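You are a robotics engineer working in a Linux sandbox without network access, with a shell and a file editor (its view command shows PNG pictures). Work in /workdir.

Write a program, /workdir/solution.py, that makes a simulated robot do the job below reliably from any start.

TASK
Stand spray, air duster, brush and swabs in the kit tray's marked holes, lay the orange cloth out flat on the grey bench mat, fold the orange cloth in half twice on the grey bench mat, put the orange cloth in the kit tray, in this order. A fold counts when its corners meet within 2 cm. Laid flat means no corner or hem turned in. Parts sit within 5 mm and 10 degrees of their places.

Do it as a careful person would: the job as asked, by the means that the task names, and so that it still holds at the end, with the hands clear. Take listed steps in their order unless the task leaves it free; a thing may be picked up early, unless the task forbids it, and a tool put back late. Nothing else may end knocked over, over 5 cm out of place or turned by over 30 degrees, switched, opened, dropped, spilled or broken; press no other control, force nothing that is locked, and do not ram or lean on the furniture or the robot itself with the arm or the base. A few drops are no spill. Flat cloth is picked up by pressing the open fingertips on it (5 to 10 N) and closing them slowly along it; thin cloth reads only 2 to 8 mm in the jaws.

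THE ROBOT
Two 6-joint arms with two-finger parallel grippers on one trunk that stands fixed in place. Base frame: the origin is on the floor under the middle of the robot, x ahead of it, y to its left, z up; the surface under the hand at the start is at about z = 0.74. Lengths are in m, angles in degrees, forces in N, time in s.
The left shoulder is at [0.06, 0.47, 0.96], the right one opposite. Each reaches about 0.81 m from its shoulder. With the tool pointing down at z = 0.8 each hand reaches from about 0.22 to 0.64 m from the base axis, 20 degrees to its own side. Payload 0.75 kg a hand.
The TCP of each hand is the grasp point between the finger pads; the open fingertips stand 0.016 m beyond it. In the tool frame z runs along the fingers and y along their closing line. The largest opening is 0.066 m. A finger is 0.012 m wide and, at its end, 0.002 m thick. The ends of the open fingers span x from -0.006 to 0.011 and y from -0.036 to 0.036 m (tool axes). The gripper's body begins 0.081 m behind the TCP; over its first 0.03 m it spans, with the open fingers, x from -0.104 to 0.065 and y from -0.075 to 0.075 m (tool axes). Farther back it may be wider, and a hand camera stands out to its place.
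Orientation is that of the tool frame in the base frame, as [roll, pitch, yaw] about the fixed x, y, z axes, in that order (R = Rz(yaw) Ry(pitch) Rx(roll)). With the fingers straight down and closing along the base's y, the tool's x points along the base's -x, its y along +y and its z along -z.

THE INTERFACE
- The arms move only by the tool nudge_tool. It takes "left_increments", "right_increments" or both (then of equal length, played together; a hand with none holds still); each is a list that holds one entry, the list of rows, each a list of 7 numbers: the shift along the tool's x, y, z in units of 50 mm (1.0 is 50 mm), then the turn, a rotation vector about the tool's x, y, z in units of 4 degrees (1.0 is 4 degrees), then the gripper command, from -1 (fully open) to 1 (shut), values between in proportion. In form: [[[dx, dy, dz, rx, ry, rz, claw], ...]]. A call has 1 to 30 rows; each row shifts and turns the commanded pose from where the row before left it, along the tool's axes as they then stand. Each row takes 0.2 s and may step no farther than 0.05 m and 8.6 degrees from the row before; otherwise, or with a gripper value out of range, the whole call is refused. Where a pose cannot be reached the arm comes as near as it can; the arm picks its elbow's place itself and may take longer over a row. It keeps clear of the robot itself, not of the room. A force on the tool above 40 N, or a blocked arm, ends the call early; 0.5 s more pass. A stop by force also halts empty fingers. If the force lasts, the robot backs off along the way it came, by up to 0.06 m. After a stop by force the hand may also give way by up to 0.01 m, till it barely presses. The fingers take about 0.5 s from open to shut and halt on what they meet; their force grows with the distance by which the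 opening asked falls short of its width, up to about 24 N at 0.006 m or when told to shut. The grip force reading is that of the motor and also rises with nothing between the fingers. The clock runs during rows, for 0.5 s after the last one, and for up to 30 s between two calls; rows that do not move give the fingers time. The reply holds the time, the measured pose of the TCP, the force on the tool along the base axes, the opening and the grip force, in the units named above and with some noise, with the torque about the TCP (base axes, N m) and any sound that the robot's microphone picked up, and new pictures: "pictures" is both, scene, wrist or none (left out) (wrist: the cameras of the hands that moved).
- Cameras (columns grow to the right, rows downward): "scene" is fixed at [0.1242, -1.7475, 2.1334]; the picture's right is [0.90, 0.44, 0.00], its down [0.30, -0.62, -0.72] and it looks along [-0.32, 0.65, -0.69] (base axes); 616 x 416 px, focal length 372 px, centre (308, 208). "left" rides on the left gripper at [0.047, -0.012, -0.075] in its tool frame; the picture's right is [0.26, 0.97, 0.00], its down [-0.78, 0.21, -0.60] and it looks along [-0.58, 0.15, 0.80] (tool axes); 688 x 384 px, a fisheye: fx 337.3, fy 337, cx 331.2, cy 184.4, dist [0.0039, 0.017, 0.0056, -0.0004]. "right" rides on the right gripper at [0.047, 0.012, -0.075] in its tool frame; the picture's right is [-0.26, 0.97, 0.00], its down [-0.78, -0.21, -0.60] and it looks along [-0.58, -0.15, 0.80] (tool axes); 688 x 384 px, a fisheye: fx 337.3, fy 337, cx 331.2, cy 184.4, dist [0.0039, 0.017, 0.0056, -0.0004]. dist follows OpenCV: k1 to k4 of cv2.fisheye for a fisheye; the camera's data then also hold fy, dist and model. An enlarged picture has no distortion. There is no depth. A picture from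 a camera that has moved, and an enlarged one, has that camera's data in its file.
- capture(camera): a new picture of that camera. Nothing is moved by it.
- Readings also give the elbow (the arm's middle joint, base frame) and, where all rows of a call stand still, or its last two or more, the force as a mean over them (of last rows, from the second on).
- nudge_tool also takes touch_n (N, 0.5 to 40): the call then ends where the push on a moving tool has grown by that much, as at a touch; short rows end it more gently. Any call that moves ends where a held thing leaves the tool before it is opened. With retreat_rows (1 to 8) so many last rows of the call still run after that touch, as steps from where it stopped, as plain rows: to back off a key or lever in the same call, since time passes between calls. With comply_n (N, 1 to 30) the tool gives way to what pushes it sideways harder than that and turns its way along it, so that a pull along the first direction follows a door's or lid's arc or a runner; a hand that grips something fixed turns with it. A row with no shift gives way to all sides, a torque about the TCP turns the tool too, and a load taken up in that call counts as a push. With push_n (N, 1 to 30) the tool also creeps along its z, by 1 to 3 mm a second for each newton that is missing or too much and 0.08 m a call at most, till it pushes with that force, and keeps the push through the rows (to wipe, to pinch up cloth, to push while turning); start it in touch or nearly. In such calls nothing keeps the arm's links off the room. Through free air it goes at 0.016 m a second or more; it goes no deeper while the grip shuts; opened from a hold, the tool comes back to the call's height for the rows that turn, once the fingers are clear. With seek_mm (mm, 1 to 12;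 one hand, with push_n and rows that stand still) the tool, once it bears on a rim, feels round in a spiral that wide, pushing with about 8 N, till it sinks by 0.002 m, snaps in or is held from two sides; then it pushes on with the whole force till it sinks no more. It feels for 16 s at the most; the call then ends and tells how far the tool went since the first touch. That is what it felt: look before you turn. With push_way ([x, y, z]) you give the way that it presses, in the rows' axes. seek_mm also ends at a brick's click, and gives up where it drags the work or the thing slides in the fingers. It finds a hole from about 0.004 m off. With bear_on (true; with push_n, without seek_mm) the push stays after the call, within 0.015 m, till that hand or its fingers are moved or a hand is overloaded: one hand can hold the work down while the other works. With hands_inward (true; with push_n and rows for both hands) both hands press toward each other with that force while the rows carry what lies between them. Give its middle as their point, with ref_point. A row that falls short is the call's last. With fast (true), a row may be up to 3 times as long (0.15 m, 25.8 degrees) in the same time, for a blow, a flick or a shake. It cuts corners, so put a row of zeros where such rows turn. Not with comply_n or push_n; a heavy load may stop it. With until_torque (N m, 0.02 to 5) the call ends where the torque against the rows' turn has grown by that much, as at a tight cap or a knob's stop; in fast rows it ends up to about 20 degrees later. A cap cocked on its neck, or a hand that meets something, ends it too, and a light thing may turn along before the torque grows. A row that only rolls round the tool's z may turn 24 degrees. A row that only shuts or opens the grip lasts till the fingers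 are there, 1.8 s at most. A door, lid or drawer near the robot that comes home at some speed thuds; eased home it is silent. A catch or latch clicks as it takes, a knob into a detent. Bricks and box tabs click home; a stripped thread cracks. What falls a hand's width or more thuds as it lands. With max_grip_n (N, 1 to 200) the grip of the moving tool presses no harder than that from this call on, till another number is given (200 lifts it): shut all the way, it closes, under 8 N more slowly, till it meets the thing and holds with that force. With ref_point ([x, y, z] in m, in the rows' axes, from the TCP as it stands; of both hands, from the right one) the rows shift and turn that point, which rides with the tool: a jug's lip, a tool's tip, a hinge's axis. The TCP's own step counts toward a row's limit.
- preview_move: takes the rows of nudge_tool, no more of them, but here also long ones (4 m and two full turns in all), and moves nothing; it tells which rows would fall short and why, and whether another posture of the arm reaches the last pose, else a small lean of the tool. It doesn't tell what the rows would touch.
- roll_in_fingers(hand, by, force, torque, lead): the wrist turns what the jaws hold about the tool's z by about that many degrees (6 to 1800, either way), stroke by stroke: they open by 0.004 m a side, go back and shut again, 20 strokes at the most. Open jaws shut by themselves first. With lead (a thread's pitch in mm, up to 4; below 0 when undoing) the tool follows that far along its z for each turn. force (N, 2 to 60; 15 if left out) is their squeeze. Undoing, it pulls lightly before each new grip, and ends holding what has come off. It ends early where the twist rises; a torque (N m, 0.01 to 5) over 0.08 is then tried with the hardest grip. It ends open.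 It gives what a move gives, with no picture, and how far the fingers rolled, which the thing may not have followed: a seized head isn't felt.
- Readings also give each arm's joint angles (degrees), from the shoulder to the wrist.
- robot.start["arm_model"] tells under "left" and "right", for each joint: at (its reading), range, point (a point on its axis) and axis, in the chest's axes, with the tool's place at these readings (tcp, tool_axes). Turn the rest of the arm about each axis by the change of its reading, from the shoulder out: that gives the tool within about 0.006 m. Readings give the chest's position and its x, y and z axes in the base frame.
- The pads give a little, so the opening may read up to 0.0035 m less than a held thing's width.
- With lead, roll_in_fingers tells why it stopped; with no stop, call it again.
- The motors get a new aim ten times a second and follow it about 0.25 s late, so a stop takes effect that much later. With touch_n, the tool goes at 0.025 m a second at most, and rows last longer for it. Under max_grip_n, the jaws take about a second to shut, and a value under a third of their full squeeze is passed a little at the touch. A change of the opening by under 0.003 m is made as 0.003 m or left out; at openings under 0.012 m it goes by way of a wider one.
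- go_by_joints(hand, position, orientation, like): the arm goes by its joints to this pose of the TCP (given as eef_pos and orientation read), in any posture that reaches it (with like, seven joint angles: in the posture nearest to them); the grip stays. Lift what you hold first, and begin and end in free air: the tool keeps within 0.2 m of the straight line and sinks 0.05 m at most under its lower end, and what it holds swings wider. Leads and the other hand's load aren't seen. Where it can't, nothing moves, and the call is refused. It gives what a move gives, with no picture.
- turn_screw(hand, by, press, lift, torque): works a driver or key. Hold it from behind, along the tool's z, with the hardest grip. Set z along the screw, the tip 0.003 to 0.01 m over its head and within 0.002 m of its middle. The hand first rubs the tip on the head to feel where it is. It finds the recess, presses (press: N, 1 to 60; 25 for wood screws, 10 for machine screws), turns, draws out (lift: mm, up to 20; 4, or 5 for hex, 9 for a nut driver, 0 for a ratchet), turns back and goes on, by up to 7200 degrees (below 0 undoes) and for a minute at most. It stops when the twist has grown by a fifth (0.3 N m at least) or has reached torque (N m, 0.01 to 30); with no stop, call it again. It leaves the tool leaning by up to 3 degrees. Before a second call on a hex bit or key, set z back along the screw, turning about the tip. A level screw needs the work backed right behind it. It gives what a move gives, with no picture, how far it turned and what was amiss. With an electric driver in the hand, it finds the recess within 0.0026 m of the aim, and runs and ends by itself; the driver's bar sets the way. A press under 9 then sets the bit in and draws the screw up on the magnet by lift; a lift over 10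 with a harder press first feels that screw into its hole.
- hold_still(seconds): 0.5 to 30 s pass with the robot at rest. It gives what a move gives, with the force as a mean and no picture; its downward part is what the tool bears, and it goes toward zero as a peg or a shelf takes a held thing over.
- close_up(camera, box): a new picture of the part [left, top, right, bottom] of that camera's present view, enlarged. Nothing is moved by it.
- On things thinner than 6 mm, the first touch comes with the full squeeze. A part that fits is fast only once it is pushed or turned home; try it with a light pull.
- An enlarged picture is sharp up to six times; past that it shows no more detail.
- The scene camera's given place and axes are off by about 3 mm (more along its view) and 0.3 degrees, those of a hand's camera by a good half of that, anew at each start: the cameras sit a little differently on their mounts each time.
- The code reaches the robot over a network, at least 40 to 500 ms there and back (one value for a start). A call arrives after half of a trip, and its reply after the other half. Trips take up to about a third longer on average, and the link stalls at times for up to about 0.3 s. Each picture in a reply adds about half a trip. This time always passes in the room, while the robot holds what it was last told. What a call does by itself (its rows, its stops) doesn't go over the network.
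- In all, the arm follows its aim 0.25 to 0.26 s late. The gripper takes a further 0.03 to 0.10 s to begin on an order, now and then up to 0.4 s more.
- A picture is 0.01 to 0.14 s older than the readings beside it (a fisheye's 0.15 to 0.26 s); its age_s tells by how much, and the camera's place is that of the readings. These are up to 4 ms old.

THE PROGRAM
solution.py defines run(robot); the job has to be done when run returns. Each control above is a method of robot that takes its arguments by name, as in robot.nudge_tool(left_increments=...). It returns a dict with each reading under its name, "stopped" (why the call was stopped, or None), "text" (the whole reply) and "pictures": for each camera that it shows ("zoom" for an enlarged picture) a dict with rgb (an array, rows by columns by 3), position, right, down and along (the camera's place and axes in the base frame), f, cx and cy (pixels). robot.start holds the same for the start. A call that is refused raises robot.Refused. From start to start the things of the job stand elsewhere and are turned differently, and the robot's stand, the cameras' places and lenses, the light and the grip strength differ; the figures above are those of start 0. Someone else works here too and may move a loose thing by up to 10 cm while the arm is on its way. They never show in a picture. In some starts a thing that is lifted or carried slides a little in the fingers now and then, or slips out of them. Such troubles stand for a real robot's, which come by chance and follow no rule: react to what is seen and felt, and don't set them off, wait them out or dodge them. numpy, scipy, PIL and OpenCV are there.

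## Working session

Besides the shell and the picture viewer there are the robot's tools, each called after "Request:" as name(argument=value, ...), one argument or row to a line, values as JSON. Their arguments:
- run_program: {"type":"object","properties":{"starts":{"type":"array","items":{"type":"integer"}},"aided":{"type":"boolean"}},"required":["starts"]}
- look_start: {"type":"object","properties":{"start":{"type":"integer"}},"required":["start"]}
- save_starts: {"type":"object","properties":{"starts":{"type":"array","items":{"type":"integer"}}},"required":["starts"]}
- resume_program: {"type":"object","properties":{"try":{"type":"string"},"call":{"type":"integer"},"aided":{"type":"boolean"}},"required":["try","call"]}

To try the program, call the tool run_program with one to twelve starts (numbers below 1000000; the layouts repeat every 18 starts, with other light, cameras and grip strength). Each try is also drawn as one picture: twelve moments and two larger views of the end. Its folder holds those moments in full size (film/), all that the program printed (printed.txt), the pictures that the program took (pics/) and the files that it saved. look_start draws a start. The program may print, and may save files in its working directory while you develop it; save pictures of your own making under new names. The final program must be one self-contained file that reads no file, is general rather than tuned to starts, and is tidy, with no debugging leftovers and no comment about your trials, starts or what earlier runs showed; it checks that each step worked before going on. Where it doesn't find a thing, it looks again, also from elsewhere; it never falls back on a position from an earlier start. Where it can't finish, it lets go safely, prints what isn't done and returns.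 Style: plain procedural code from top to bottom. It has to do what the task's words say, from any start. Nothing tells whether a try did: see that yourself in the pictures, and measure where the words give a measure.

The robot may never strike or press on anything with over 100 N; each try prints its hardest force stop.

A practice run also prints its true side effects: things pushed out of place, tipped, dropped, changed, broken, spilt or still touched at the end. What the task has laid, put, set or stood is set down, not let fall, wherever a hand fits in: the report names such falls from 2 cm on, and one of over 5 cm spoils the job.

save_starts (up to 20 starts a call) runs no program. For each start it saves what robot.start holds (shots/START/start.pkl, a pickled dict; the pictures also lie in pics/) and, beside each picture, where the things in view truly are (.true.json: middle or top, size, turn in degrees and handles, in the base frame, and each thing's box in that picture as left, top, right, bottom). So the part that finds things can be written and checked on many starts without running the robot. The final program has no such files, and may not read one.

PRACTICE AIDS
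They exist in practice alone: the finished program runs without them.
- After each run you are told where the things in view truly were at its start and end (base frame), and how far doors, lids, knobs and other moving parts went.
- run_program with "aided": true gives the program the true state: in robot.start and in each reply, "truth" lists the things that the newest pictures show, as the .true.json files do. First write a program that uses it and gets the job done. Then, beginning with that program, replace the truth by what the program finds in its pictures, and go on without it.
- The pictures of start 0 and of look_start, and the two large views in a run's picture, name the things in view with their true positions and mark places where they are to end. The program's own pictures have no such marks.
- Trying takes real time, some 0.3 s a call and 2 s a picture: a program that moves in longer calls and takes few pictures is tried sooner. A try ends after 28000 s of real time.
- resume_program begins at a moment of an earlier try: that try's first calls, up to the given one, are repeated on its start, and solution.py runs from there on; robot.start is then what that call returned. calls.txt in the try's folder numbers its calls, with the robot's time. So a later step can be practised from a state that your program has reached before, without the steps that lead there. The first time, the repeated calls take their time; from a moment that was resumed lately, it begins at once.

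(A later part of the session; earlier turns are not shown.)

```bash
cd /workdir; ls dev/src; wc -l dev/src/*.py; cat dev/devtools.py | head -120
```

```text
p10_base.py
p20_move.py
p30_look.py
p35_survey.py
p40_things.py
p45_room.py
p50_items.py
p60_outline.py
p65_pinch.py
p70_cloth.py
p80_run.py
   195 dev/src/p10_base.py
   100 dev/src/p20_move.py
   353 dev/src/p30_look.py
    34 dev/src/p35_survey.py
   186 dev/src/p40_things.py
   147 dev/src/p45_room.py
   438 dev/src/p50_items.py
    73 dev/src/p60_outline.py
   310 dev/src/p65_pinch.py
   368 dev/src/p70_cloth.py
    65 dev/src/p80_run.py
  2269 total

# ================================================================ DEV TOOLS
import os, pickle, time
np.set_printoptions(suppress=True, linewidth=200, precision=4)
DEV = Bag(cap=12, refuse=(), log=None, truth={}, calls=0, scene=None, looks=[], start=None)


def log(*items):
    if DEV.log is None:
        DEV.log = open('log.txt', 'w')
    now = getattr(world, 'reply', {}).get('time_s', 0)
    print('[%d %.0f]' % (DEV.calls, now), *[np.round(x, 4).tolist() if isinstance(x, np.ndarray) else round(float(x), 4) if isinstance(x, (float, np.floating)) else x for x in items], file=DEV.log, flush=True)


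class Spy:
    def __init__(self, robot):
        self.inner, self.start, self.Refused = robot, robot.start, robot.Refused
        self.note(robot.start)
        if 'truth' in robot.start and 'kit tray' not in DEV.truth:
            self.note(robot.capture(camera='scene'))
        DEV.start = int(os.getcwd().rsplit('start', 1)[1].split('_')[0]) if 'start' in os.getcwd() else -1
        DEV.scene = robot.start.get('pictures', {}).get('scene')
        if DEV.scene is None:
            DEV.scene = robot.capture(camera='scene')['pictures']['scene']

    def note(self, reply):
        for thing in reply.get('truth', []):
            DEV.truth['basin' if thing['name'] == 'kit tray' and 'top' in thing else thing['name']] = thing

    def __getattr__(self, name):
        def call(**kw):
            reply = getattr(self.inner, name)(**kw)
            DEV.calls += 1
            self.note(reply)
            if reply.get('stopped'):
                log('STOP', reply['stopped'])
            if name in ('nudge_tool', 'go_by_joints'):
                extra = [l for l in reply['text'].split('\n') if not l.startswith(('left_', 'right_', 'time_s', 'chest', 'stopped', 'truth', 'stops so far')) and 'joints allow' not in l]
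                if extra: log('TEXT', ' | '.join(extra)[:400])
            if name == 'close_up':
                picture = reply['pictures']['zoom']
                state = {k: getattr(world, k, None) for k in ('error', 'mat', 'tray', 'filled', 'cast', 'places', 'held')}
                os.makedirs('looks', exist_ok=True)
                with open('looks/%04d_%s.pkl' % (DEV.calls, kw['camera']), 'wb') as f:
                    pickle.dump(dict(camera=kw['camera'], picture={k: v for k, v in picture.items() if k != 'rgb'},
                                     png=cv2.imencode('.png', np.asarray(picture['rgb'])[..., ::-1], [cv2.IMWRITE_PNG_COMPRESSION, 1])[1],
                                     reply={k: v for k, v in world.reply.items() if k not in ('pictures', 'text', 'truth')},
                                     state=state, truth=dict(DEV.truth), tag=getattr(DEV, 'tag', '')), f)
            return reply
        return call


def gauge():
    if not hasattr(DEV, 'gauge') or getattr(DEV, 'offline', False):
        if 'kit tray' not in DEV.truth: DEV.truth['kit tray'] = {'centre': np.add(DEV.truth['basin']['top'], (0.04, 0, 0))}
        DEV.gauge = (world.tray[0], world.tray[1], world.mat[2]), at_height(DEV.truth['kit tray']['centre'], 0) - [0, 0.0012, 0]
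    return DEV.gauge


def mine(points):
    """True base-frame points in my calibrated frame."""
    return to_base(gauge()[0], np.asarray(points, float) - gauge()[1])


def theirs(points):
    return to_frame(gauge()[0], points) + gauge()[1]


def film(centre=(0.42, 0.0, 0.88), half=0.28, tag=''):
    s = DEV.scene
    d = np.array(centre) - s['position']; z = d @ s['along']
    u, v = s['cx'] + s['f'] * (d @ s['right']) / z, s['cy'] + s['f'] * (d @ s['down']) / z
    w = s['f'] * half / z
    DEV.tag = tag
    world.robot.close_up(camera='scene', box=[float(max(0, u - w * 1.48)), float(max(0, v - w)), float(min(616, u + w * 1.48)), float(min(416, v + w))])
    DEV.tag = ''
    t = DEV.truth.get('orange cloth')
    if t and world.tray is not None:
        log(tag, 'cloth', np.round(mine(t['own_corners']), 3), t['lies_open'], t['top_z'])


def cached_calibration():
    name = '/workdir/dev/cache/%d.pkl' % DEV.start
    if os.path.exists(name):
        world.error, world.mat, world.tray, world.cast = pickle.load(open(name, 'rb'))
        return None
    views = calibrate()
    log('calibrated', world.debug, world.mat, world.tray)
    pickle.dump((world.error, world.mat, world.tray, world.cast), open('cal.pkl', 'wb'))
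    return views


def resumed(robot):
    begin(Spy(robot))
    cached_calibration()
    for hand in HANDS:
        world.jaws[hand] = opening(hand) if opening(hand) > 0.012 else 0.0
        recommand(hand, *reading(hand))


def truth_now():
    t = DEV.truth.get('orange cloth')
    return (np.round(mine(t['own_corners']) * 1000).astype(int).tolist(), t['lies_open'], t['top_z']) if t else None


def report(shape):
    if shape is None: return log('REPORT none')
    q = four_corners(shape); t = DEV.truth.get('orange cloth'); mm = lambda v: np.round(np.asarray(v) * 1000).astype(int).tolist()
    log('SEEN cover %.2f' % shape.cover, 'mid', mm(shape.middle[:2]), 'sides', mm(q.sides), 'diag', mm(q.diagonals), 'bends', q.bends.round().astype(int), 'dent', mm(q.dent), 'bulge', mm(q.bulge), 'turn %.0f' % q.turned, '' if shape.whole else 'PART')
    if t:
        c = mine(t['own_corners'])
        log('  TRUE', t['lies_open'], 'top', t['top_z'], 'sides', mm(norm((c - np.roll(c, -1, 0))[:, :2])), 'diag', mm(norm((c[:2] - c[2:])[:, :2])), mm(c), 'SPREAD %d' % mm(norm(c[:, None, :2] - c[:, :2]).max()) if t['lies_open'] < 0.36 else '')


def stock():
    world.filled = set(ITEMS)
    world.places = {name: (hole_point(name, TRAY_FLOOR), UP) for name in ITEMS}


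def pat(tag=''):
```

```bash
cd /workdir; cat dev/src/p10_base.py dev/src/p20_move.py
```

```text
"""Stands four cleaning things in the kit tray, spreads the cloth, folds it twice and stows it.

The arms' readings are first calibrated against the mat's edges and the tray's holes; all
places below are in that corrected base frame.
"""
from itertools import combinations, permutations, product
from types import SimpleNamespace as Bag

import cv2
import numpy as np
from scipy.ndimage import gaussian_filter1d, maximum_filter1d
from scipy.optimize import least_squares
from scipy.spatial.transform import Rotation

# ---------------------------------------------------------------- dimensions (m)

HANDS = ("left", "right")
SIDE = {"left": 1, "right": -1}
OTHER = {"left": "right", "right": "left"}
SHOULDER = {hand: np.array([0.06, 0.47 * SIDE[hand], 0.96]) for hand in HANDS}
UPPER_ARM, FOREARM, HAND_LENGTH = 0.3059, 0.300, 0.1997
JOINT_RANGE = np.array([(-175, 175), (-182, -8.8), (-9, 166), (-175, 175), (-105, 126), (-175, 175)])
TIP = 0.016
OPEN = 0.066
UP = np.array([0.0, 0.0, 1.0])
DOWN = np.diag([-1.0, 1.0, -1.0])

TABLE = 0.74
MAT_HALF = (0.3411, 0.3718)
TRAY_HALF = (0.155, 0.111)
RACK_TOP = TABLE + 0.0344
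RACK_X = (0.072, 0.1517)
RACK_HALF_WIDTH = 0.1075
TRAY_FLOOR = TABLE + 0.004
BASIN_X, BASIN_HALF = -0.04, (0.11, 0.106)
HOLE_X = 0.1163
HOLES = {"spray": (0.0787, 0.0161), "air duster": (0.0228, 0.0196),
         "brush": (-0.0314, 0.0095), "swabs": (-0.0795, 0.0130)}
PLATFORM_FRONT, PLATFORM_Z = 0.185, (0.79, 0.848)

# Each item is a cylinder with a coloured band and a cap; its colour goes up to "dyed", and it is
# gripped at "grip" over its foot.
ITEMS = {"spray": Bag(radius=0.0153, band=(0.0135, 0.0689), dyed=0.068, cap=0.009, height=0.110, grip=0.060),
         "air duster": Bag(radius=0.0188, band=(0.0055, 0.0912), dyed=0.091, cap=0.012, height=0.124, grip=0.074),
         "brush": Bag(radius=0.0088, band=(0.0005, 0.0649), dyed=0.064, cap=0.009, height=0.097, grip=0.059),
         "swabs": Bag(radius=0.0122, band=(0.007, 0.0649), dyed=0.086, cap=0.013, height=0.086, grip=0.062)}

# Colours: direction in the plane of blueness and greenness, how narrow it is, and the least strength.
COLOURS = {"spray": (-1, 2.5, 0.15), "air duster": (200, 4.0, 0.15), "brush": (88, 2.0, 0.33),
           "swabs": (287, 2.0, 0.11), "cloth": (177, 2.2, 0.22)}
# Close to, an item also mirrors the cloth, so its colour is taken less narrowly.
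HELD_COLOURS = {"spray": (-1, 1.2, 0.15), "air duster": (200, 4.0, 0.15), "brush": (98, 0.7, 0.33),
                "swabs": (275, 0.7, 0.14)}

# Spread of an arm's reading errors: six joint zeros, the shift and lean of its foot, and the
# shift and turn of its camera on the mount.
ERROR_SPREAD = np.r_[np.radians([0.8, 0.8, 0.8, 3, 3, 3]), [0.012] * 3, [0.006] * 2,
                     [0.0018] * 3, [0.003] * 3]
JOINT_PLAY = np.radians(0.07)

world = Bag()


class Failed(Exception):
    """A step of the job can't be done."""


class Missed(Failed):
    """One go at a step came to nothing; after a new look it can be tried again."""


# ---------------------------------------------------------------- geometry

def unit(vector):
    vector = np.asarray(vector, float)
    return vector / np.maximum(np.linalg.norm(vector, axis=-1, keepdims=True), 1e-12)


def norm(vector):
    return np.linalg.norm(vector, axis=-1)


def turn(rotation_vector):
    return cv2.Rodrigues(np.array(rotation_vector, float))[0]


def turn_between(first, second):
    """Rotation vector, in base axes, that takes one orientation to the other."""
    return Rotation.from_matrix(second @ first.T).as_rotvec()


def tilt_to(axis):
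    """The least rotation that takes the vertical to an axis."""
    return turn(unit(np.cross(UP, axis)) * np.arccos(np.clip(axis[2], -1, 1)))


def heading(degrees):
    return np.array([np.cos(np.radians(degrees)), np.sin(np.radians(degrees)), 0.0])


def bearing(vector):
    return np.degrees(np.arctan2(vector[1], vector[0]))


def at_height(point, z):
    return np.array([point[0], point[1], z])


def tool(yaw=0.0, pitch=0.0, roll=0.0):
    """Fingers down, the camera looking toward yaw; pitch swings the tips that way, roll to its left."""
    return Rotation.from_euler("xyz", [roll, -pitch, yaw], degrees=True).as_matrix() @ DOWN


def tool_angles(hand, axes):
    """Yaw, pitch and roll of the tool, the yaw within the range of the hand's wrist."""
    roll, pitch, yaw = Rotation.from_matrix(axes @ DOWN).as_euler("xyz", degrees=True)
    middle = -45 * SIDE[hand]
    return np.array([(yaw - middle + 180) % 360 - 180 + middle, -pitch, roll])


def between(hand, first, second, shares):
    """Poses on the straight way from one pose to another."""
    start, end = tool_angles(hand, first[1]), tool_angles(hand, second[1])
    return [(first[0] + share * (second[0] - first[0]), tool(*(start + share * (end - start)))) for share in shares]


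def to_base(frame, points):
    """Points given in a frame (x, y, turn about the vertical), in base coordinates."""
    return np.asarray(points, float) @ turn(UP * frame[2]).T + [frame[0], frame[1], 0]


def to_frame(frame, points):
    return (np.asarray(points, float) - [frame[0], frame[1], 0]) @ turn(UP * frame[2])


# ---------------------------------------------------------------- the arms' kinematics

def posture(hand, position, axes):
    """Joint angles, joint axes and points on them that bring the tool to a pose, elbow up."""
    shoulder = SHOULDER[hand]
    wrist = position - HAND_LENGTH * axes[:, 2]
    span = wrist - shoulder
    reach = norm(span)
    out = unit(at_height(span, 0))
    across = np.array([-out[1], out[0], 0])
    bend = (UPPER_ARM ** 2 + reach ** 2 - FOREARM ** 2) / (2 * UPPER_ARM * reach)
    rise = np.arctan2(span[2], span @ out) + np.arccos(np.clip(bend, -1, 1))
    elbow = shoulder + UPPER_ARM * (np.cos(rise) * out + np.sin(rise) * UP)
    forearm = unit(wrist - elbow)
    hinge = unit(np.cross(forearm, axes[:, 2]))
    angles = np.degrees([
        np.arctan2(out[1], out[0]), -rise, rise - np.arctan2(forearm[2], forearm @ out),
        np.arctan2(np.cross(across, hinge) @ forearm, across @ hinge),
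        np.arccos(np.clip(forearm @ axes[:, 2], -1, 1)),
        np.arctan2(np.cross(hinge, axes[:, 1]) @ axes[:, 2], hinge @ axes[:, 1])])
    return Bag(angles=angles, reach=reach, elbow=elbow, wrist=wrist,
               axes=np.array([UP, across, across, forearm, hinge, axes[:, 2]]),
               points=np.array([shoulder, shoulder, elbow, wrist, wrist, wrist]))


def correction(hand, arm, play=0.0):
    """Rotation and shift that take what is read in a posture to where it truly is."""
    error = world.error[hand]
    rotation = turn([error[9], error[10], 0])
    shift = SHOULDER[hand] - rotation @ SHOULDER[hand] + error[6:9]
    for axis, point, angle in zip(arm.axes, arm.points, error[:6] + play):
        step = turn(axis * angle)
        shift = shift + rotation @ (point - step @ point)
        rotation = rotation @ step
    return rotation, shift


def true_pose(hand, position, axes):
    rotation, shift = correction(hand, posture(hand, position, axes))
    return rotation @ position + shift, rotation @ axes


def motor_pose(hand, position, axes):
    """The pose to ask for so that the tool truly gets to this one."""
    asked = position, axes
    for _ in range(3):
        rotation, shift = correction(hand, posture(hand, *asked))
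        asked = rotation.T @ (position - shift), rotation.T @ axes
    return asked


def ease(hand, position, axes):
    """How far a pose is from the arm's limits, in degrees of joint travel; below 0 it is out of reach."""
    arm = posture(hand, np.asarray(position, float), axes)
    if arm.reach > UPPER_ARM + FOREARM:
        return -20 - 1000 * (arm.reach - UPPER_ARM - FOREARM)
    room = np.minimum(arm.angles - JOINT_RANGE[:, 0], JOINT_RANGE[:, 1] - arm.angles)
    return min(room[1], (room[[0, 3, 4, 5]] - 6).min(), (arm.angles[2] - 20) / 2, arm.angles[4] - 15)


# ---------------------------------------------------------------- moving

def reading(hand):
    axes = Rotation.from_euler("xyz", world.reply[hand + "_orientation"], degrees=True).as_matrix()
    return np.array(world.reply[hand + "_eef_pos"], float), axes


def pose(hand):
    return true_pose(hand, *reading(hand))


def opening(hand):
    return world.reply[hand + "_width"]


def force(hand):
    return np.array(world.reply.get(hand + "_mean force", world.reply[hand + "_wrist_force"]), float)


def claw(width):
    return float(np.clip(1 - 2 * width / OPEN, -1, 1))


def send(rows, **options):
    """Plays rows of (position, axes, opening) in motor terms. Returns why it stopped, or None."""
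    for first in range(0, len(next(iter(rows.values()))), 30):
        increments = {}
        for hand, poses in rows.items():
            steps = []
            for position, axes, width in poses[first:first + 30]:
                last_position, last_axes = world.command[hand]
                shift = last_axes.T @ (position - last_position) / 0.05
                twist = Rotation.from_matrix(last_axes.T @ axes).as_rotvec(degrees=True) / 4
                steps.append([*map(float, shift), *map(float, twist), claw(width)])
                world.command[hand], world.jaws[hand] = (position, axes), width
            increments[hand + "_increments"] = [steps]
        world.reply = world.robot.nudge_tool(**increments, **options)
        stopped = world.reply["stopped"]
        if stopped or "out of reach" in world.reply["text"]:
            for hand in rows:
                world.command[hand] = reading(hand)
                if not stopped:
                    recommand(hand, *reading(hand))
            return stopped or "out of reach"
    return None


def recommand(hand, position, axes):
    """Makes the commanded pose known again by asking for a pose close by as a whole."""
    try:
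        world.reply = world.robot.go_by_joints(
            hand=hand, position=position.tolist(), like=list(world.reply[hand + "_joint angles"]),
            orientation=Rotation.from_matrix(axes).as_euler("xyz", degrees=True).tolist())
        world.command[hand] = reading(hand) if world.reply["stopped"] else (position, axes)
    except world.robot.Refused:
        world.command[hand] = reading(hand)


def move(paths, step=0.035, rest=0, **options):
    """Takes one hand or both through lists of true poses, leg by leg together, in straight lines."""
    rows = {hand: [] for hand in paths}
    last = dict(world.command)
    for leg in range(max(len(path) for path in paths.values())):
        goals = {hand: path[min(leg, len(path) - 1)] for hand, path in paths.items()}
        goals = {hand: motor_pose(hand, np.asarray(goal[0], float), goal[1]) for hand, goal in goals.items()}
        count = 1
        for hand, goal in goals.items():
            yaw, pitch, roll = abs(tool_angles(hand, goal[1]) - tool_angles(hand, last[hand][1]))
            count = max(count, int(np.ceil(norm(goal[0] - last[hand][0]) / step)),
                        int(np.ceil((np.hypot(yaw, pitch) + roll) / min(8.0, 3 + 150 * step))))
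        for hand, goal in goals.items():
            rows[hand] += [(*row, world.jaws[hand])
                           for row in between(hand, last[hand], goal, np.arange(1, count + 1) / count)]
        last.update(goals)
    return send({hand: poses + poses[-1:] * rest for hand, poses in rows.items()}, **options)


def settle(goals, within=0.001, tries=4):
    """Takes up the joints' friction until the hands are at their goals."""
    for _ in range(tries):
        rows = {}
        for hand, (position, axes) in goals.items():
            wanted, now = motor_pose(hand, np.asarray(position, float), axes), reading(hand)
            shift, twist = wanted[0] - now[0], turn_between(now[1], wanted[1])
            if norm(shift) > within or norm(twist) > 10 * within:
                shift *= min(1, 0.02 / norm(shift))
                twist *= min(1, 0.05 / max(norm(twist), 1e-9))
                position, axes = world.command[hand]
                rows[hand] = [(position + shift, turn(twist) @ axes, world.jaws[hand])]
        if not rows or send(rows):
            return


def set_jaws(widths, rows=1, rest=0, **options):
    """Opens or shuts the jaws of one hand or both over some rows."""
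    return send({hand: [(*world.command[hand], value) for value in
                        [*np.linspace(world.jaws[hand], width, rows + 1)[1:], *[width] * rest]]
                 for hand, width in widths.items()}, **options)
```

```bash
cd /workdir; cat dev/src/p60_outline.py dev/src/p65_pinch.py
```

```text
# ---------------------------------------------------------------- seeing the cloth

CLOTH = 0.315
CELL = 0.002
OVERVIEW = (40, 0, 630, 60)


def silhouette(views, z):
    """The cloth's outline at a height, anticlockwise and a cell apart, with how far inside it each cell is; or None."""
    reach = np.add(MAT_HALF, 0.1)
    grid = level_grid(world.mat[:2] - reach, world.mat[:2] + reach, z, CELL)
    votes, seen = cloth_votes(views, grid)
    mask = cv2.morphologyEx((votes > 0.7).astype(np.uint8), cv2.MORPH_OPEN, np.ones((3, 3)))
    contours = cv2.findContours(mask, cv2.RETR_EXTERNAL, cv2.CHAIN_APPROX_NONE)[0]
    contour = max(contours, key=cv2.contourArea, default=None)
    if contour is None or cv2.contourArea(contour) * CELL ** 2 < 0.002:
        return None
    mask = cv2.drawContours(np.zeros_like(mask), [contour], -1, 1, -1)
    points = gaussian_filter1d(grid[contour[:, 0, 1], contour[:, 0, 0]], 0.8, axis=0, mode="wrap")
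    if np.cross(points, np.roll(points, -1, 0))[:, 2].sum() < 0:
        points = points[::-1]
    lengths = np.cumsum(norm(points - np.roll(points, 1, 0)))
    outline = np.column_stack([np.interp(np.arange(0, lengths[-1], CELL), lengths, part, period=lengths[-1])
                               for part in (*points.T[:2], np.full(len(points), TABLE))])
    return Bag(outline=outline, origin=grid[0, 0], depth=cv2.distanceTransform(mask, cv2.DIST_L2, 5) * CELL,
               middle=at_height(grid[mask > 0].mean(0), TABLE), cover=mask.sum() * (CELL / CLOTH) ** 2,
               whole=seen[cv2.dilate(mask, np.ones((7, 7))) > 0].all(), z=z)


def depth_in(shape, points):
    return sample(shape.depth, (points - shape.origin)[..., 1::-1] / CELL)


def bends(shape, arm):
    """By how many degrees the outline turns left at each point, between stretches of this length."""
    ahead, behind = (np.roll(shape.outline, -way * round(arm / CELL), 0) - shape.outline for way in (1, -1))
    return np.degrees(np.arctan2(np.cross(ahead, behind)[:, 2], -(ahead * behind).sum(1)))


def squareness(shape):
    """How much each point of the outline is like a corner of the cloth lying flat, from 0 to 1."""
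    return np.exp(-sum(((bends(shape, arm) - angle) / 30) ** 2 for arm, angle in ((0.014, 80), (0.04, 87))))


def likely_hems(shape):
    """Stretches of the outline that may be hems, the likeliest first: their two ends and their length."""
    bend, square, count = bends(shape, 0.018), squareness(shape), len(shape.outline)
    tips = np.flatnonzero((bend > 40) & (bend == maximum_filter1d(bend, 21, mode="wrap")))
    stretches = [(first, last, 0.0) for first, last in permutations(tips, 2)]
    stretches += [(tip - back, tip - back + 100, 0.03) for tip in tips for back in (0, 100)]
    hems = []
    for first, last, doubt in stretches:
        ends = np.array([first, last]) % count
        chord, arc = norm(np.subtract(*shape.outline[ends])), (last - first) % count * CELL
        if 0.1 < chord < CLOTH + 0.03 and arc < CLOTH + 0.07:
            score = chord - 0.7 * (arc - chord) - 3 * max(chord - CLOTH - 0.008, 0) + 0.03 * square[ends].sum() - doubt
            hems.append(Bag(score=score, ends=shape.outline[ends], length=min(arc + 0.015, CLOTH)))
    return sorted(hems, key=lambda hem: -hem.score)


def four_corners(shape):
    """The outline as a quadrangle, from the near right corner on: corners, sides, and how it departs from them."""
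    angle = (cv2.minAreaRect(shape.outline[:, :2].astype(np.float32))[2] + 45) % 90 - 45
    indices = [np.argmax(shape.outline @ heading(angle + way)) for way in (225, 315, 45, 135)]
    corners = shape.outline[indices]
    sides = np.roll(corners, -1, 0) - corners
    bulges = [np.cross(np.roll(shape.outline, -first, 0)[:(last - first) % len(shape.outline) + 1] - corner, unit(side))[:, 2]
              for first, last, corner, side in zip(indices, np.roll(indices, -1), corners, sides)]
    return Bag(corners=corners, turned=angle, sides=norm(sides), diagonals=norm(corners[:2] - corners[2:]),
               bends=maximum_filter1d(bends(shape, 0.016), 5, mode="wrap")[indices],
               dent=-min(map(min, bulges)), bulge=max(map(max, bulges)))


# ---------------------------------------------------------------- handling cloth
# Here a hand's place is that of its fingertips, with the tool's axes.

FINGERTIP = np.array([0.0035, 0, TIP])
WRIST_POINTS = box_points((-0.03, 0.03), (-0.03, 0.03), (-0.23, -0.11))[::3]
ABOVE_ALL = 0.90
PINCH = 0.045


def tip(hand):
    position, axes = pose(hand)
    return position + axes @ FINGERTIP


def tip_pose(point, axes):
    return np.asarray(point, float) - axes @ FINGERTIP, axes


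def leaning(hand, point, axes):
    """The pose with the fingertips at a point and the tool leant toward the shoulder no more than reach asks."""
    hinge = np.cross(unit(at_height(point - SHOULDER[hand], 0)), UP)
    options = []
    for lean in np.radians(sorted(range(-30, 76, 2), key=lambda angle: abs(angle - 0.1))):
        goal = tip_pose(point, turn(hinge * lean) @ axes)
        options.append((ease(hand, *goal), goal))
        if options[-1][0] > 2:
            break
    return max(options, key=lambda option: option[0])[1]


def glide(paths, step=0.035, rest=0):
    """Takes the fingertips of one hand or both through lists of places, leaning the tools as reach asks."""
    last = {hand: (tip(hand), pose(hand)[1]) for hand in paths}
    poses = {hand: [] for hand in paths}
    for goals in zip(*paths.values()):
        goals = {hand: (np.asarray(point, float), axes) for hand, (point, axes) in zip(paths, goals)}
        count = 1 + int(max(max(norm(point - last[hand][0]) / (1.9 * step),
                                norm(tool_angles(hand, axes) - tool_angles(hand, last[hand][1])) / 14)
                            for hand, (point, axes) in goals.items()))
        for hand, goal in goals.items():
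            poses[hand] += [leaning(hand, *each) for each in between(hand, last[hand], goal, np.arange(1, count + 1) / count)]
        last = goals
    for _ in range(4):
        stopped = move(poses, step, rest)
        if not stopped:
            return
        # Cloth that shifts in the jaws ends a call, though it may well be held still.
        if "left the tool" not in stopped:
            break
        done = np.argmin(sum(norm([position - pose(hand)[0] for position, _ in path]) for hand, path in poses.items()))
        poses = {hand: path[done:] for hand, path in poses.items()}
    raise Missed(stopped)


def steer(paths, step=0.025):
    """Like glide, but step by step, each making up for what the joints' friction held back."""
    last = {hand: (tip(hand), pose(hand)[1]) for hand in paths}
    for goals in zip(*paths.values()):
        goals = dict(zip(paths, goals))
        count = 1 + int(max(max(norm(point - last[hand][0]) / step, norm(turn_between(last[hand][1], axes)) / 0.12)
                            for hand, (point, axes) in goals.items()))
        for share in np.arange(1, count + 1) / count:
            stopped = send(rows_toward({hand: motor_pose(hand, *leaning(hand, *between(hand, last[hand], goal, [share])[0]))
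                                        for hand, goal in goals.items()}))
            log("lag", [(((world.command[hand][0] - reading(hand)[0]) * 1000).round().tolist(), round(float(np.degrees(norm(turn_between(reading(hand)[1], world.command[hand][1])))), 1), force(hand).tolist(), (tip(hand) * 1000).round().tolist()) for hand in goals]) if getattr(DEV, "lag", 0) else 0  #DEV
            if stopped and "left the tool" not in stopped:
                raise Missed(stopped)
        pat("steer")  #DEV
        last = goals


def rows_toward(wanted, least=2):
    """Rows that shift and turn each hand's command by as much as its reading is off a pose in motor terms."""
    offsets = {hand: (position - reading(hand)[0], turn_between(reading(hand)[1], axes))
               for hand, (position, axes) in wanted.items()}
    count = max(least, *(1 + int(max(norm(shift) / 0.04, norm(twist) / 0.13)) for shift, twist in offsets.values()))
    return {hand: [(world.command[hand][0] + part * shift, turn(part * twist) @ world.command[hand][1], world.jaws[hand])
                   for part in np.arange(1, count + 1) / count] for hand, (shift, twist) in offsets.items()}


def hands_gap(left, right):
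    clouds = [swept(np.vstack([hand_points(0.03)[::2], WRIST_POINTS]), [each])[0] for each in (left, right)]
    return norm(clouds[0][:, None] - clouds[1]).min()


def watching(hand, centre, distance):
    """A place from which the hand's camera has a point in the middle of what the fingers leave free."""
    hinge = np.cross(unit(at_height(centre - SHOULDER[hand], 0) - [0.1, 0, 0]), UP)
    for lean in range(14, 50, 2):
        axes = turn(hinge * np.radians(lean)) @ tool(-10 * SIDE[hand])
        position = centre - axes @ (CAMERA + [-0.1 * distance, 0, distance])
        if ease(hand, position, axes) > 3:
            break
    return position + axes @ FINGERTIP, axes


def watch(centre, distance, hands=HANDS):
    """Pictures of a place on the bench from above."""
    paths = {}
    for hand in hands:
        world.jaws[hand] = OPEN
        paths[hand] = [(at_height(tip(hand), max(tip(hand)[2], ABOVE_ALL)), pose(hand)[1]),
                       watching(hand, at_height(centre, TABLE) + [0, 0.045 * SIDE[hand], 0], distance)]
    glide(paths, 0.045, rest=2)
    return [look(hand, OVERVIEW) for hand in hands]


def see_cloth(centre, layers=1, distance=0.47):
    """The cloth's silhouette; where it isn't wholly in view, the hands look from elsewhere too."""
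    views = []
    for places in (STOCK_LOOKS, SURVEY[1:5], SECOND_SURVEY):
        DEV.tag = "layers%d" % layers  #DEV
        views += watch(centre, distance)
        DEV.tag = ""  #DEV
        shape = silhouette(views, TABLE + 0.004 * layers)
        if shape is None:
            views += look_round(places)
            shape = silhouette(views, TABLE + 0.004 * layers)
        if shape is not None:
            report(shape)  #DEV
            if shape.whole or places is SECOND_SURVEY:
                return shape
            centre, distance = shape.middle, 0.5
    raise Failed("the orange cloth was not found")


def bear_down(hands, newtons):
    """Lowers the fingertips until they press with about this force."""
    for _ in range(12):
        rows = {}
        for hand in hands:
            short = newtons - force(hand)[2]
            if short > 0.2 * newtons:
                position, axes = world.command[hand]
                way = UP + 0.5 * unit(at_height(position - SHOULDER[hand], 0)) * (short > 2.5 and force(hand)[2] > 2.5)
                rows[hand] = [(position - way * min(0.004, short * 0.0006), axes, world.jaws[hand])]
        if not rows:
            return
        send(rows)


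def hover(goals, z):
    """Brings the fingertips to just over their places, from straight above."""
    paths = {}
    for hand, (point, axes) in goals.items():
        level = max(tip(hand)[2], z + 0.02) if norm((tip(hand) - point)[:2]) < 0.07 else ABOVE_ALL
        paths[hand] = [(at_height(tip(hand), max(tip(hand)[2], level)), pose(hand)[1]),
                       (at_height(point, min(level, ABOVE_ALL)), axes), (at_height(point, min(level, z + 0.05)), axes)]
    glide(paths, 0.04)
    poses = {hand: tip_pose(at_height(point, z), axes) for hand, (point, axes) in goals.items()}
    stopped = move({hand: [(position + 0.008 * UP, axes)] for hand, (position, axes) in poses.items()}, 0.02)
    if stopped or move({hand: [(position + (position - pose(hand)[0]) * [1, 1, 0], axes)]
                        for hand, (position, axes) in poses.items()}, 0.02):
        raise Missed("the way down to the cloth is blocked")


def shut(hands, push):
    """Shuts the jaws slowly while they press on the cloth."""
    for _ in range(4):
        bear_down(hands, push)
        widths = [*np.arange(max(opening(hand) for hand in hands) - 0.005, 0.011, -0.005), 0.0]
        if not send({hand: [(*world.command[hand], width) for width in widths] for hand in hands}):
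            return


def holds_cloth(hand):
    return 0.0012 < opening(hand) < 0.03


def pinch(goals, width=PINCH, push=9, layers=1):
    """Pinches up the cloth at the given places and lifts it a little."""
    for more in range(3):
        for hand in goals:
            world.jaws[hand] = min(width + 0.007 * more, OPEN)
        hover(goals, TABLE + 0.006 * layers)
        bear_down(goals, push + 2 * more)
        log("down", [(hand, (tip(hand) - at_height(goals[hand][0], TABLE)) * 1000, force(hand)[2]) for hand in goals])  #DEV
        shut(goals, push + 2 * more)
        glide({hand: [(tip(hand) + 0.025 * UP, axes)] for hand, (_, axes) in goals.items()}, 0.012)
        log("pinched", [opening(hand) for hand in goals])  #DEV
        goals = {hand: goal for hand, goal in goals.items() if not holds_cloth(hand)}
        if not goals:
            return
    raise Missed("the cloth could not be pinched")


def open_gently(hands, width):
    for hand in hands:
        world.jaws[hand] = max(opening(hand), 0.008)
    set_jaws({hand: width for hand in hands}, rows=round(width / 0.007))


def unpinch(hands, width=0.035, back=0.05):
    """Opens the jaws and draws them back, then up, off the cloth."""
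    open_gently(hands, width)
    glide({hand: [(tip(hand) - back * pose(hand)[1][:, 2] + (0.055 - back) * UP, pose(hand)[1])] for hand in hands}, 0.015)


# How a folded cloth is scooped: how far the lower fingertip is under its edge and how far along it, the opening,
# and the tool's lean.
SCOOP = [(-0.015, -0.042, 0.055, 56), (-0.004, -0.038, 0.055, 56), (0.005, -0.023, 0.055, 56), (0.014, -0.008, 0.05, 56),
         (0.022, -0.002, 0.034, 52), (0.029, 0, 0.014, 47)]
DEEP_SCOOP = [(-0.011, -0.065, 0.064, 47), (0.003, -0.06, 0.064, 53), (0.012, -0.044, 0.064, 57), (0.021, -0.027, 0.064, 57),
              (0.03, -0.011, 0.056, 56), (0.038, -0.002, 0.038, 52), (0.044, 0, 0.02, 47)]


SCOOP_PUSH = 3


def facing(hand, inward, lean):
    """The tool with its fingers leant to point inward, one of them over the other."""
    return tool(bearing(-inward * SIDE[hand]) - 90, 0, -SIDE[hand] * lean)


def scoop(hand, edge, inward, steps):
    """Takes all layers at an edge: one fingertip slides under them along the mat while the other comes down on top.

    The finger lies as flat as it can, so that the hems ride up on it instead of being pushed ahead of it.
    """
    along = np.cross(UP, inward) * SIDE[hand]
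    places = [(edge + under * inward + aside * along + (width / 2 + 0.001) * turn(along * np.radians(lean) * -SIDE[hand]) @ inward,
               facing(hand, inward, lean)) for under, aside, width, lean in steps]
    log("scoop room", [round(1000 * float(room(swept(np.vstack([hand_points(step[2]), WRIST_POINTS]), [tip_pose(*place)])).min())) for place, step in zip(places, steps)])  #DEV
    if not all(feasible(hand, [tip_pose(*place)], width, 0.005) for place, (*_, width, _) in zip(places, steps)):
        raise Missed("there is no room beside the folded cloth")
    poses = [motor_pose(hand, *tip_pose(*place)) for place in places]
    world.jaws[hand] = steps[0][2]
    hover({hand: places[0]}, places[0][0][2] + 0.004)
    for before, (position, axes), (*_, width, _) in zip(poses[:1] + poses, poses, steps):
        height = reading(hand)[0][2] + position[2] - before[0][2]
        rows = rows_toward({hand: (at_height(position, height), axes)}, 8)[hand]
        send({hand: [(*row[:2], value) for row, value in zip(rows, np.linspace(world.jaws[hand], width, len(rows) + 1)[1:])]},
             push_n=SCOOP_PUSH, push_way=(-world.command[hand][1][2]).tolist())
        log("scoop", round(float(force(hand)[2]), 1), "lower tip", ((tip(hand) - edge + pose(hand)[1][:, 1] * (opening(hand) / 2 + 0.001) * -np.sign(pose(hand)[1][2, 1])) * 1000).round(1))  #DEV
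        if getattr(DEV, "scoop_film", 0): look(hand, (200, 60, 480, 300))  #DEV
    set_jaws({hand: 0.0}, rest=2)
    log("scooped", opening(hand), (tip(hand) - edge) * 1000)  #DEV
    steer({hand: [(tip(hand) + 0.012 * UP, pose(hand)[1])]})
    recommand(hand, *reading(hand))
    if not holds_cloth(hand):
        raise Missed("the folded cloth could not be taken")


def stroke(plan, width, layers=1, step=0.04):
    """Slides the fingertips of one hand or both from a start to an end, pressing lightly. They stay down."""
    for hand in plan:
        world.jaws[hand] = width
    hover({hand: (start, axes) for hand, (start, _, axes) in plan.items()}, TABLE + 0.003 * (layers + 1))
    for _ in range(10):
        bear_down(plan, 4)
        paths = {}
        log("stroke", [(((end - tip(hand))[:2] * 1000).round(1).tolist(), round(float(tip(hand)[2]) * 1000, 1), float(force(hand)[2])) for hand, (_, end, _) in plan.items()], truth_now() if layers > 1 else "")  #DEV
        for hand, (start, end, _) in plan.items():
            way, rest = unit(end - start), at_height(end - tip(hand), 0)
            if rest @ way > 0.1 * norm(end - start):
                position, axes = true_pose(hand, *world.command[hand])
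                shift = way * min(rest @ way + 0.001, step) + 0.7 * (rest - way * (rest @ way))
                paths[hand] = [(position + shift + np.clip(force(hand)[2] - 6, 0, 5) * 0.0006 * UP, axes)]
        if not paths or move(paths, 0.01):
            return


def drop_cloth():
    """Lowers whatever cloth is still held as far as there is room, and lets go of it."""
    for hand in HANDS:
        if world.jaws[hand] == 0:
            for drop in np.arange(tip(hand)[2] - TABLE - 0.03, 0, -0.02):
                goal = leaning(hand, tip(hand) - drop * UP, pose(hand)[1])
                if ease(hand, *goal) > 0 and route_margin(hand, [pose(hand), goal], hand_points(OPEN), None) > -0.01:
                    move({hand: [goal]}, 0.02)
                    break
    set_jaws({hand: max(world.jaws[hand], PINCH) for hand in HANDS}, rows=3)


def feasible(hand, poses, width, margin=0.012, least=3):
    """Whether a hand with this opening can take these poses, clear of everything but the cloth."""
    return (min(ease(hand, position + lift * UP, axes) for position, axes in poses for lift in (0, 0.02)) > least
            and room(swept(np.vstack([hand_points(width), WRIST_POINTS]), poses)).min() > margin)


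def pinches(hand, shape, point, hem):
    """Ways to pinch the cloth close to a point of its outline, the best first: those that close across the hem."""
    near = level_grid(point[:2] - 0.06, point[:2] + 0.06, TABLE, CELL).reshape(-1, 3)
    found = []
    for yaw in np.arange(-165, 166, 15) - 45 * SIDE[hand]:
        half = heading(yaw + 90) * PINCH / 2
        fits = near[np.minimum(depth_in(shape, near + half), depth_in(shape, near - half)) > 0.009]
        if not len(fits):
            continue
        centre = fits[np.argmin(norm(fits - point))]
        for pitch in (0, 10, -10, 20, -20, 30, 40):
            goal = tip_pose(centre, tool(yaw, pitch))
            if feasible(hand, [goal], PINCH + 0.01):
                cost = (norm(centre - point) + 0.025 * (heading(yaw + 90) @ unit(hem)) ** 2 + 0.0001 * abs(pitch - 5)
                        + 0.00008 * max(0, abs(yaw + 45 * SIDE[hand]) - 60))
                found.append(Bag(cost=cost, point=centre, yaw=yaw, axes=goal[1], tips=(centre + half, centre - half)))
                break
    return sorted(found, key=lambda each: each.cost)


def abreast(frame, way, holds):
    """Paths for both hands along a frame's x, one to each side.

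    A row of the way: x, z, half their span, and the pitch; x and pitch are for both hands or a pair.
    """
    return {hand: [(to_base(frame, (np.resize(x, 2)[index], SIDE[hand] * half, z)),
                    turn(UP * frame[2]) @ turn((0, -np.radians(np.resize(pitch, 2)[index]), 0)) @ holds[hand])
                   for x, z, half, pitch in way] for index, hand in enumerate(HANDS)}
```

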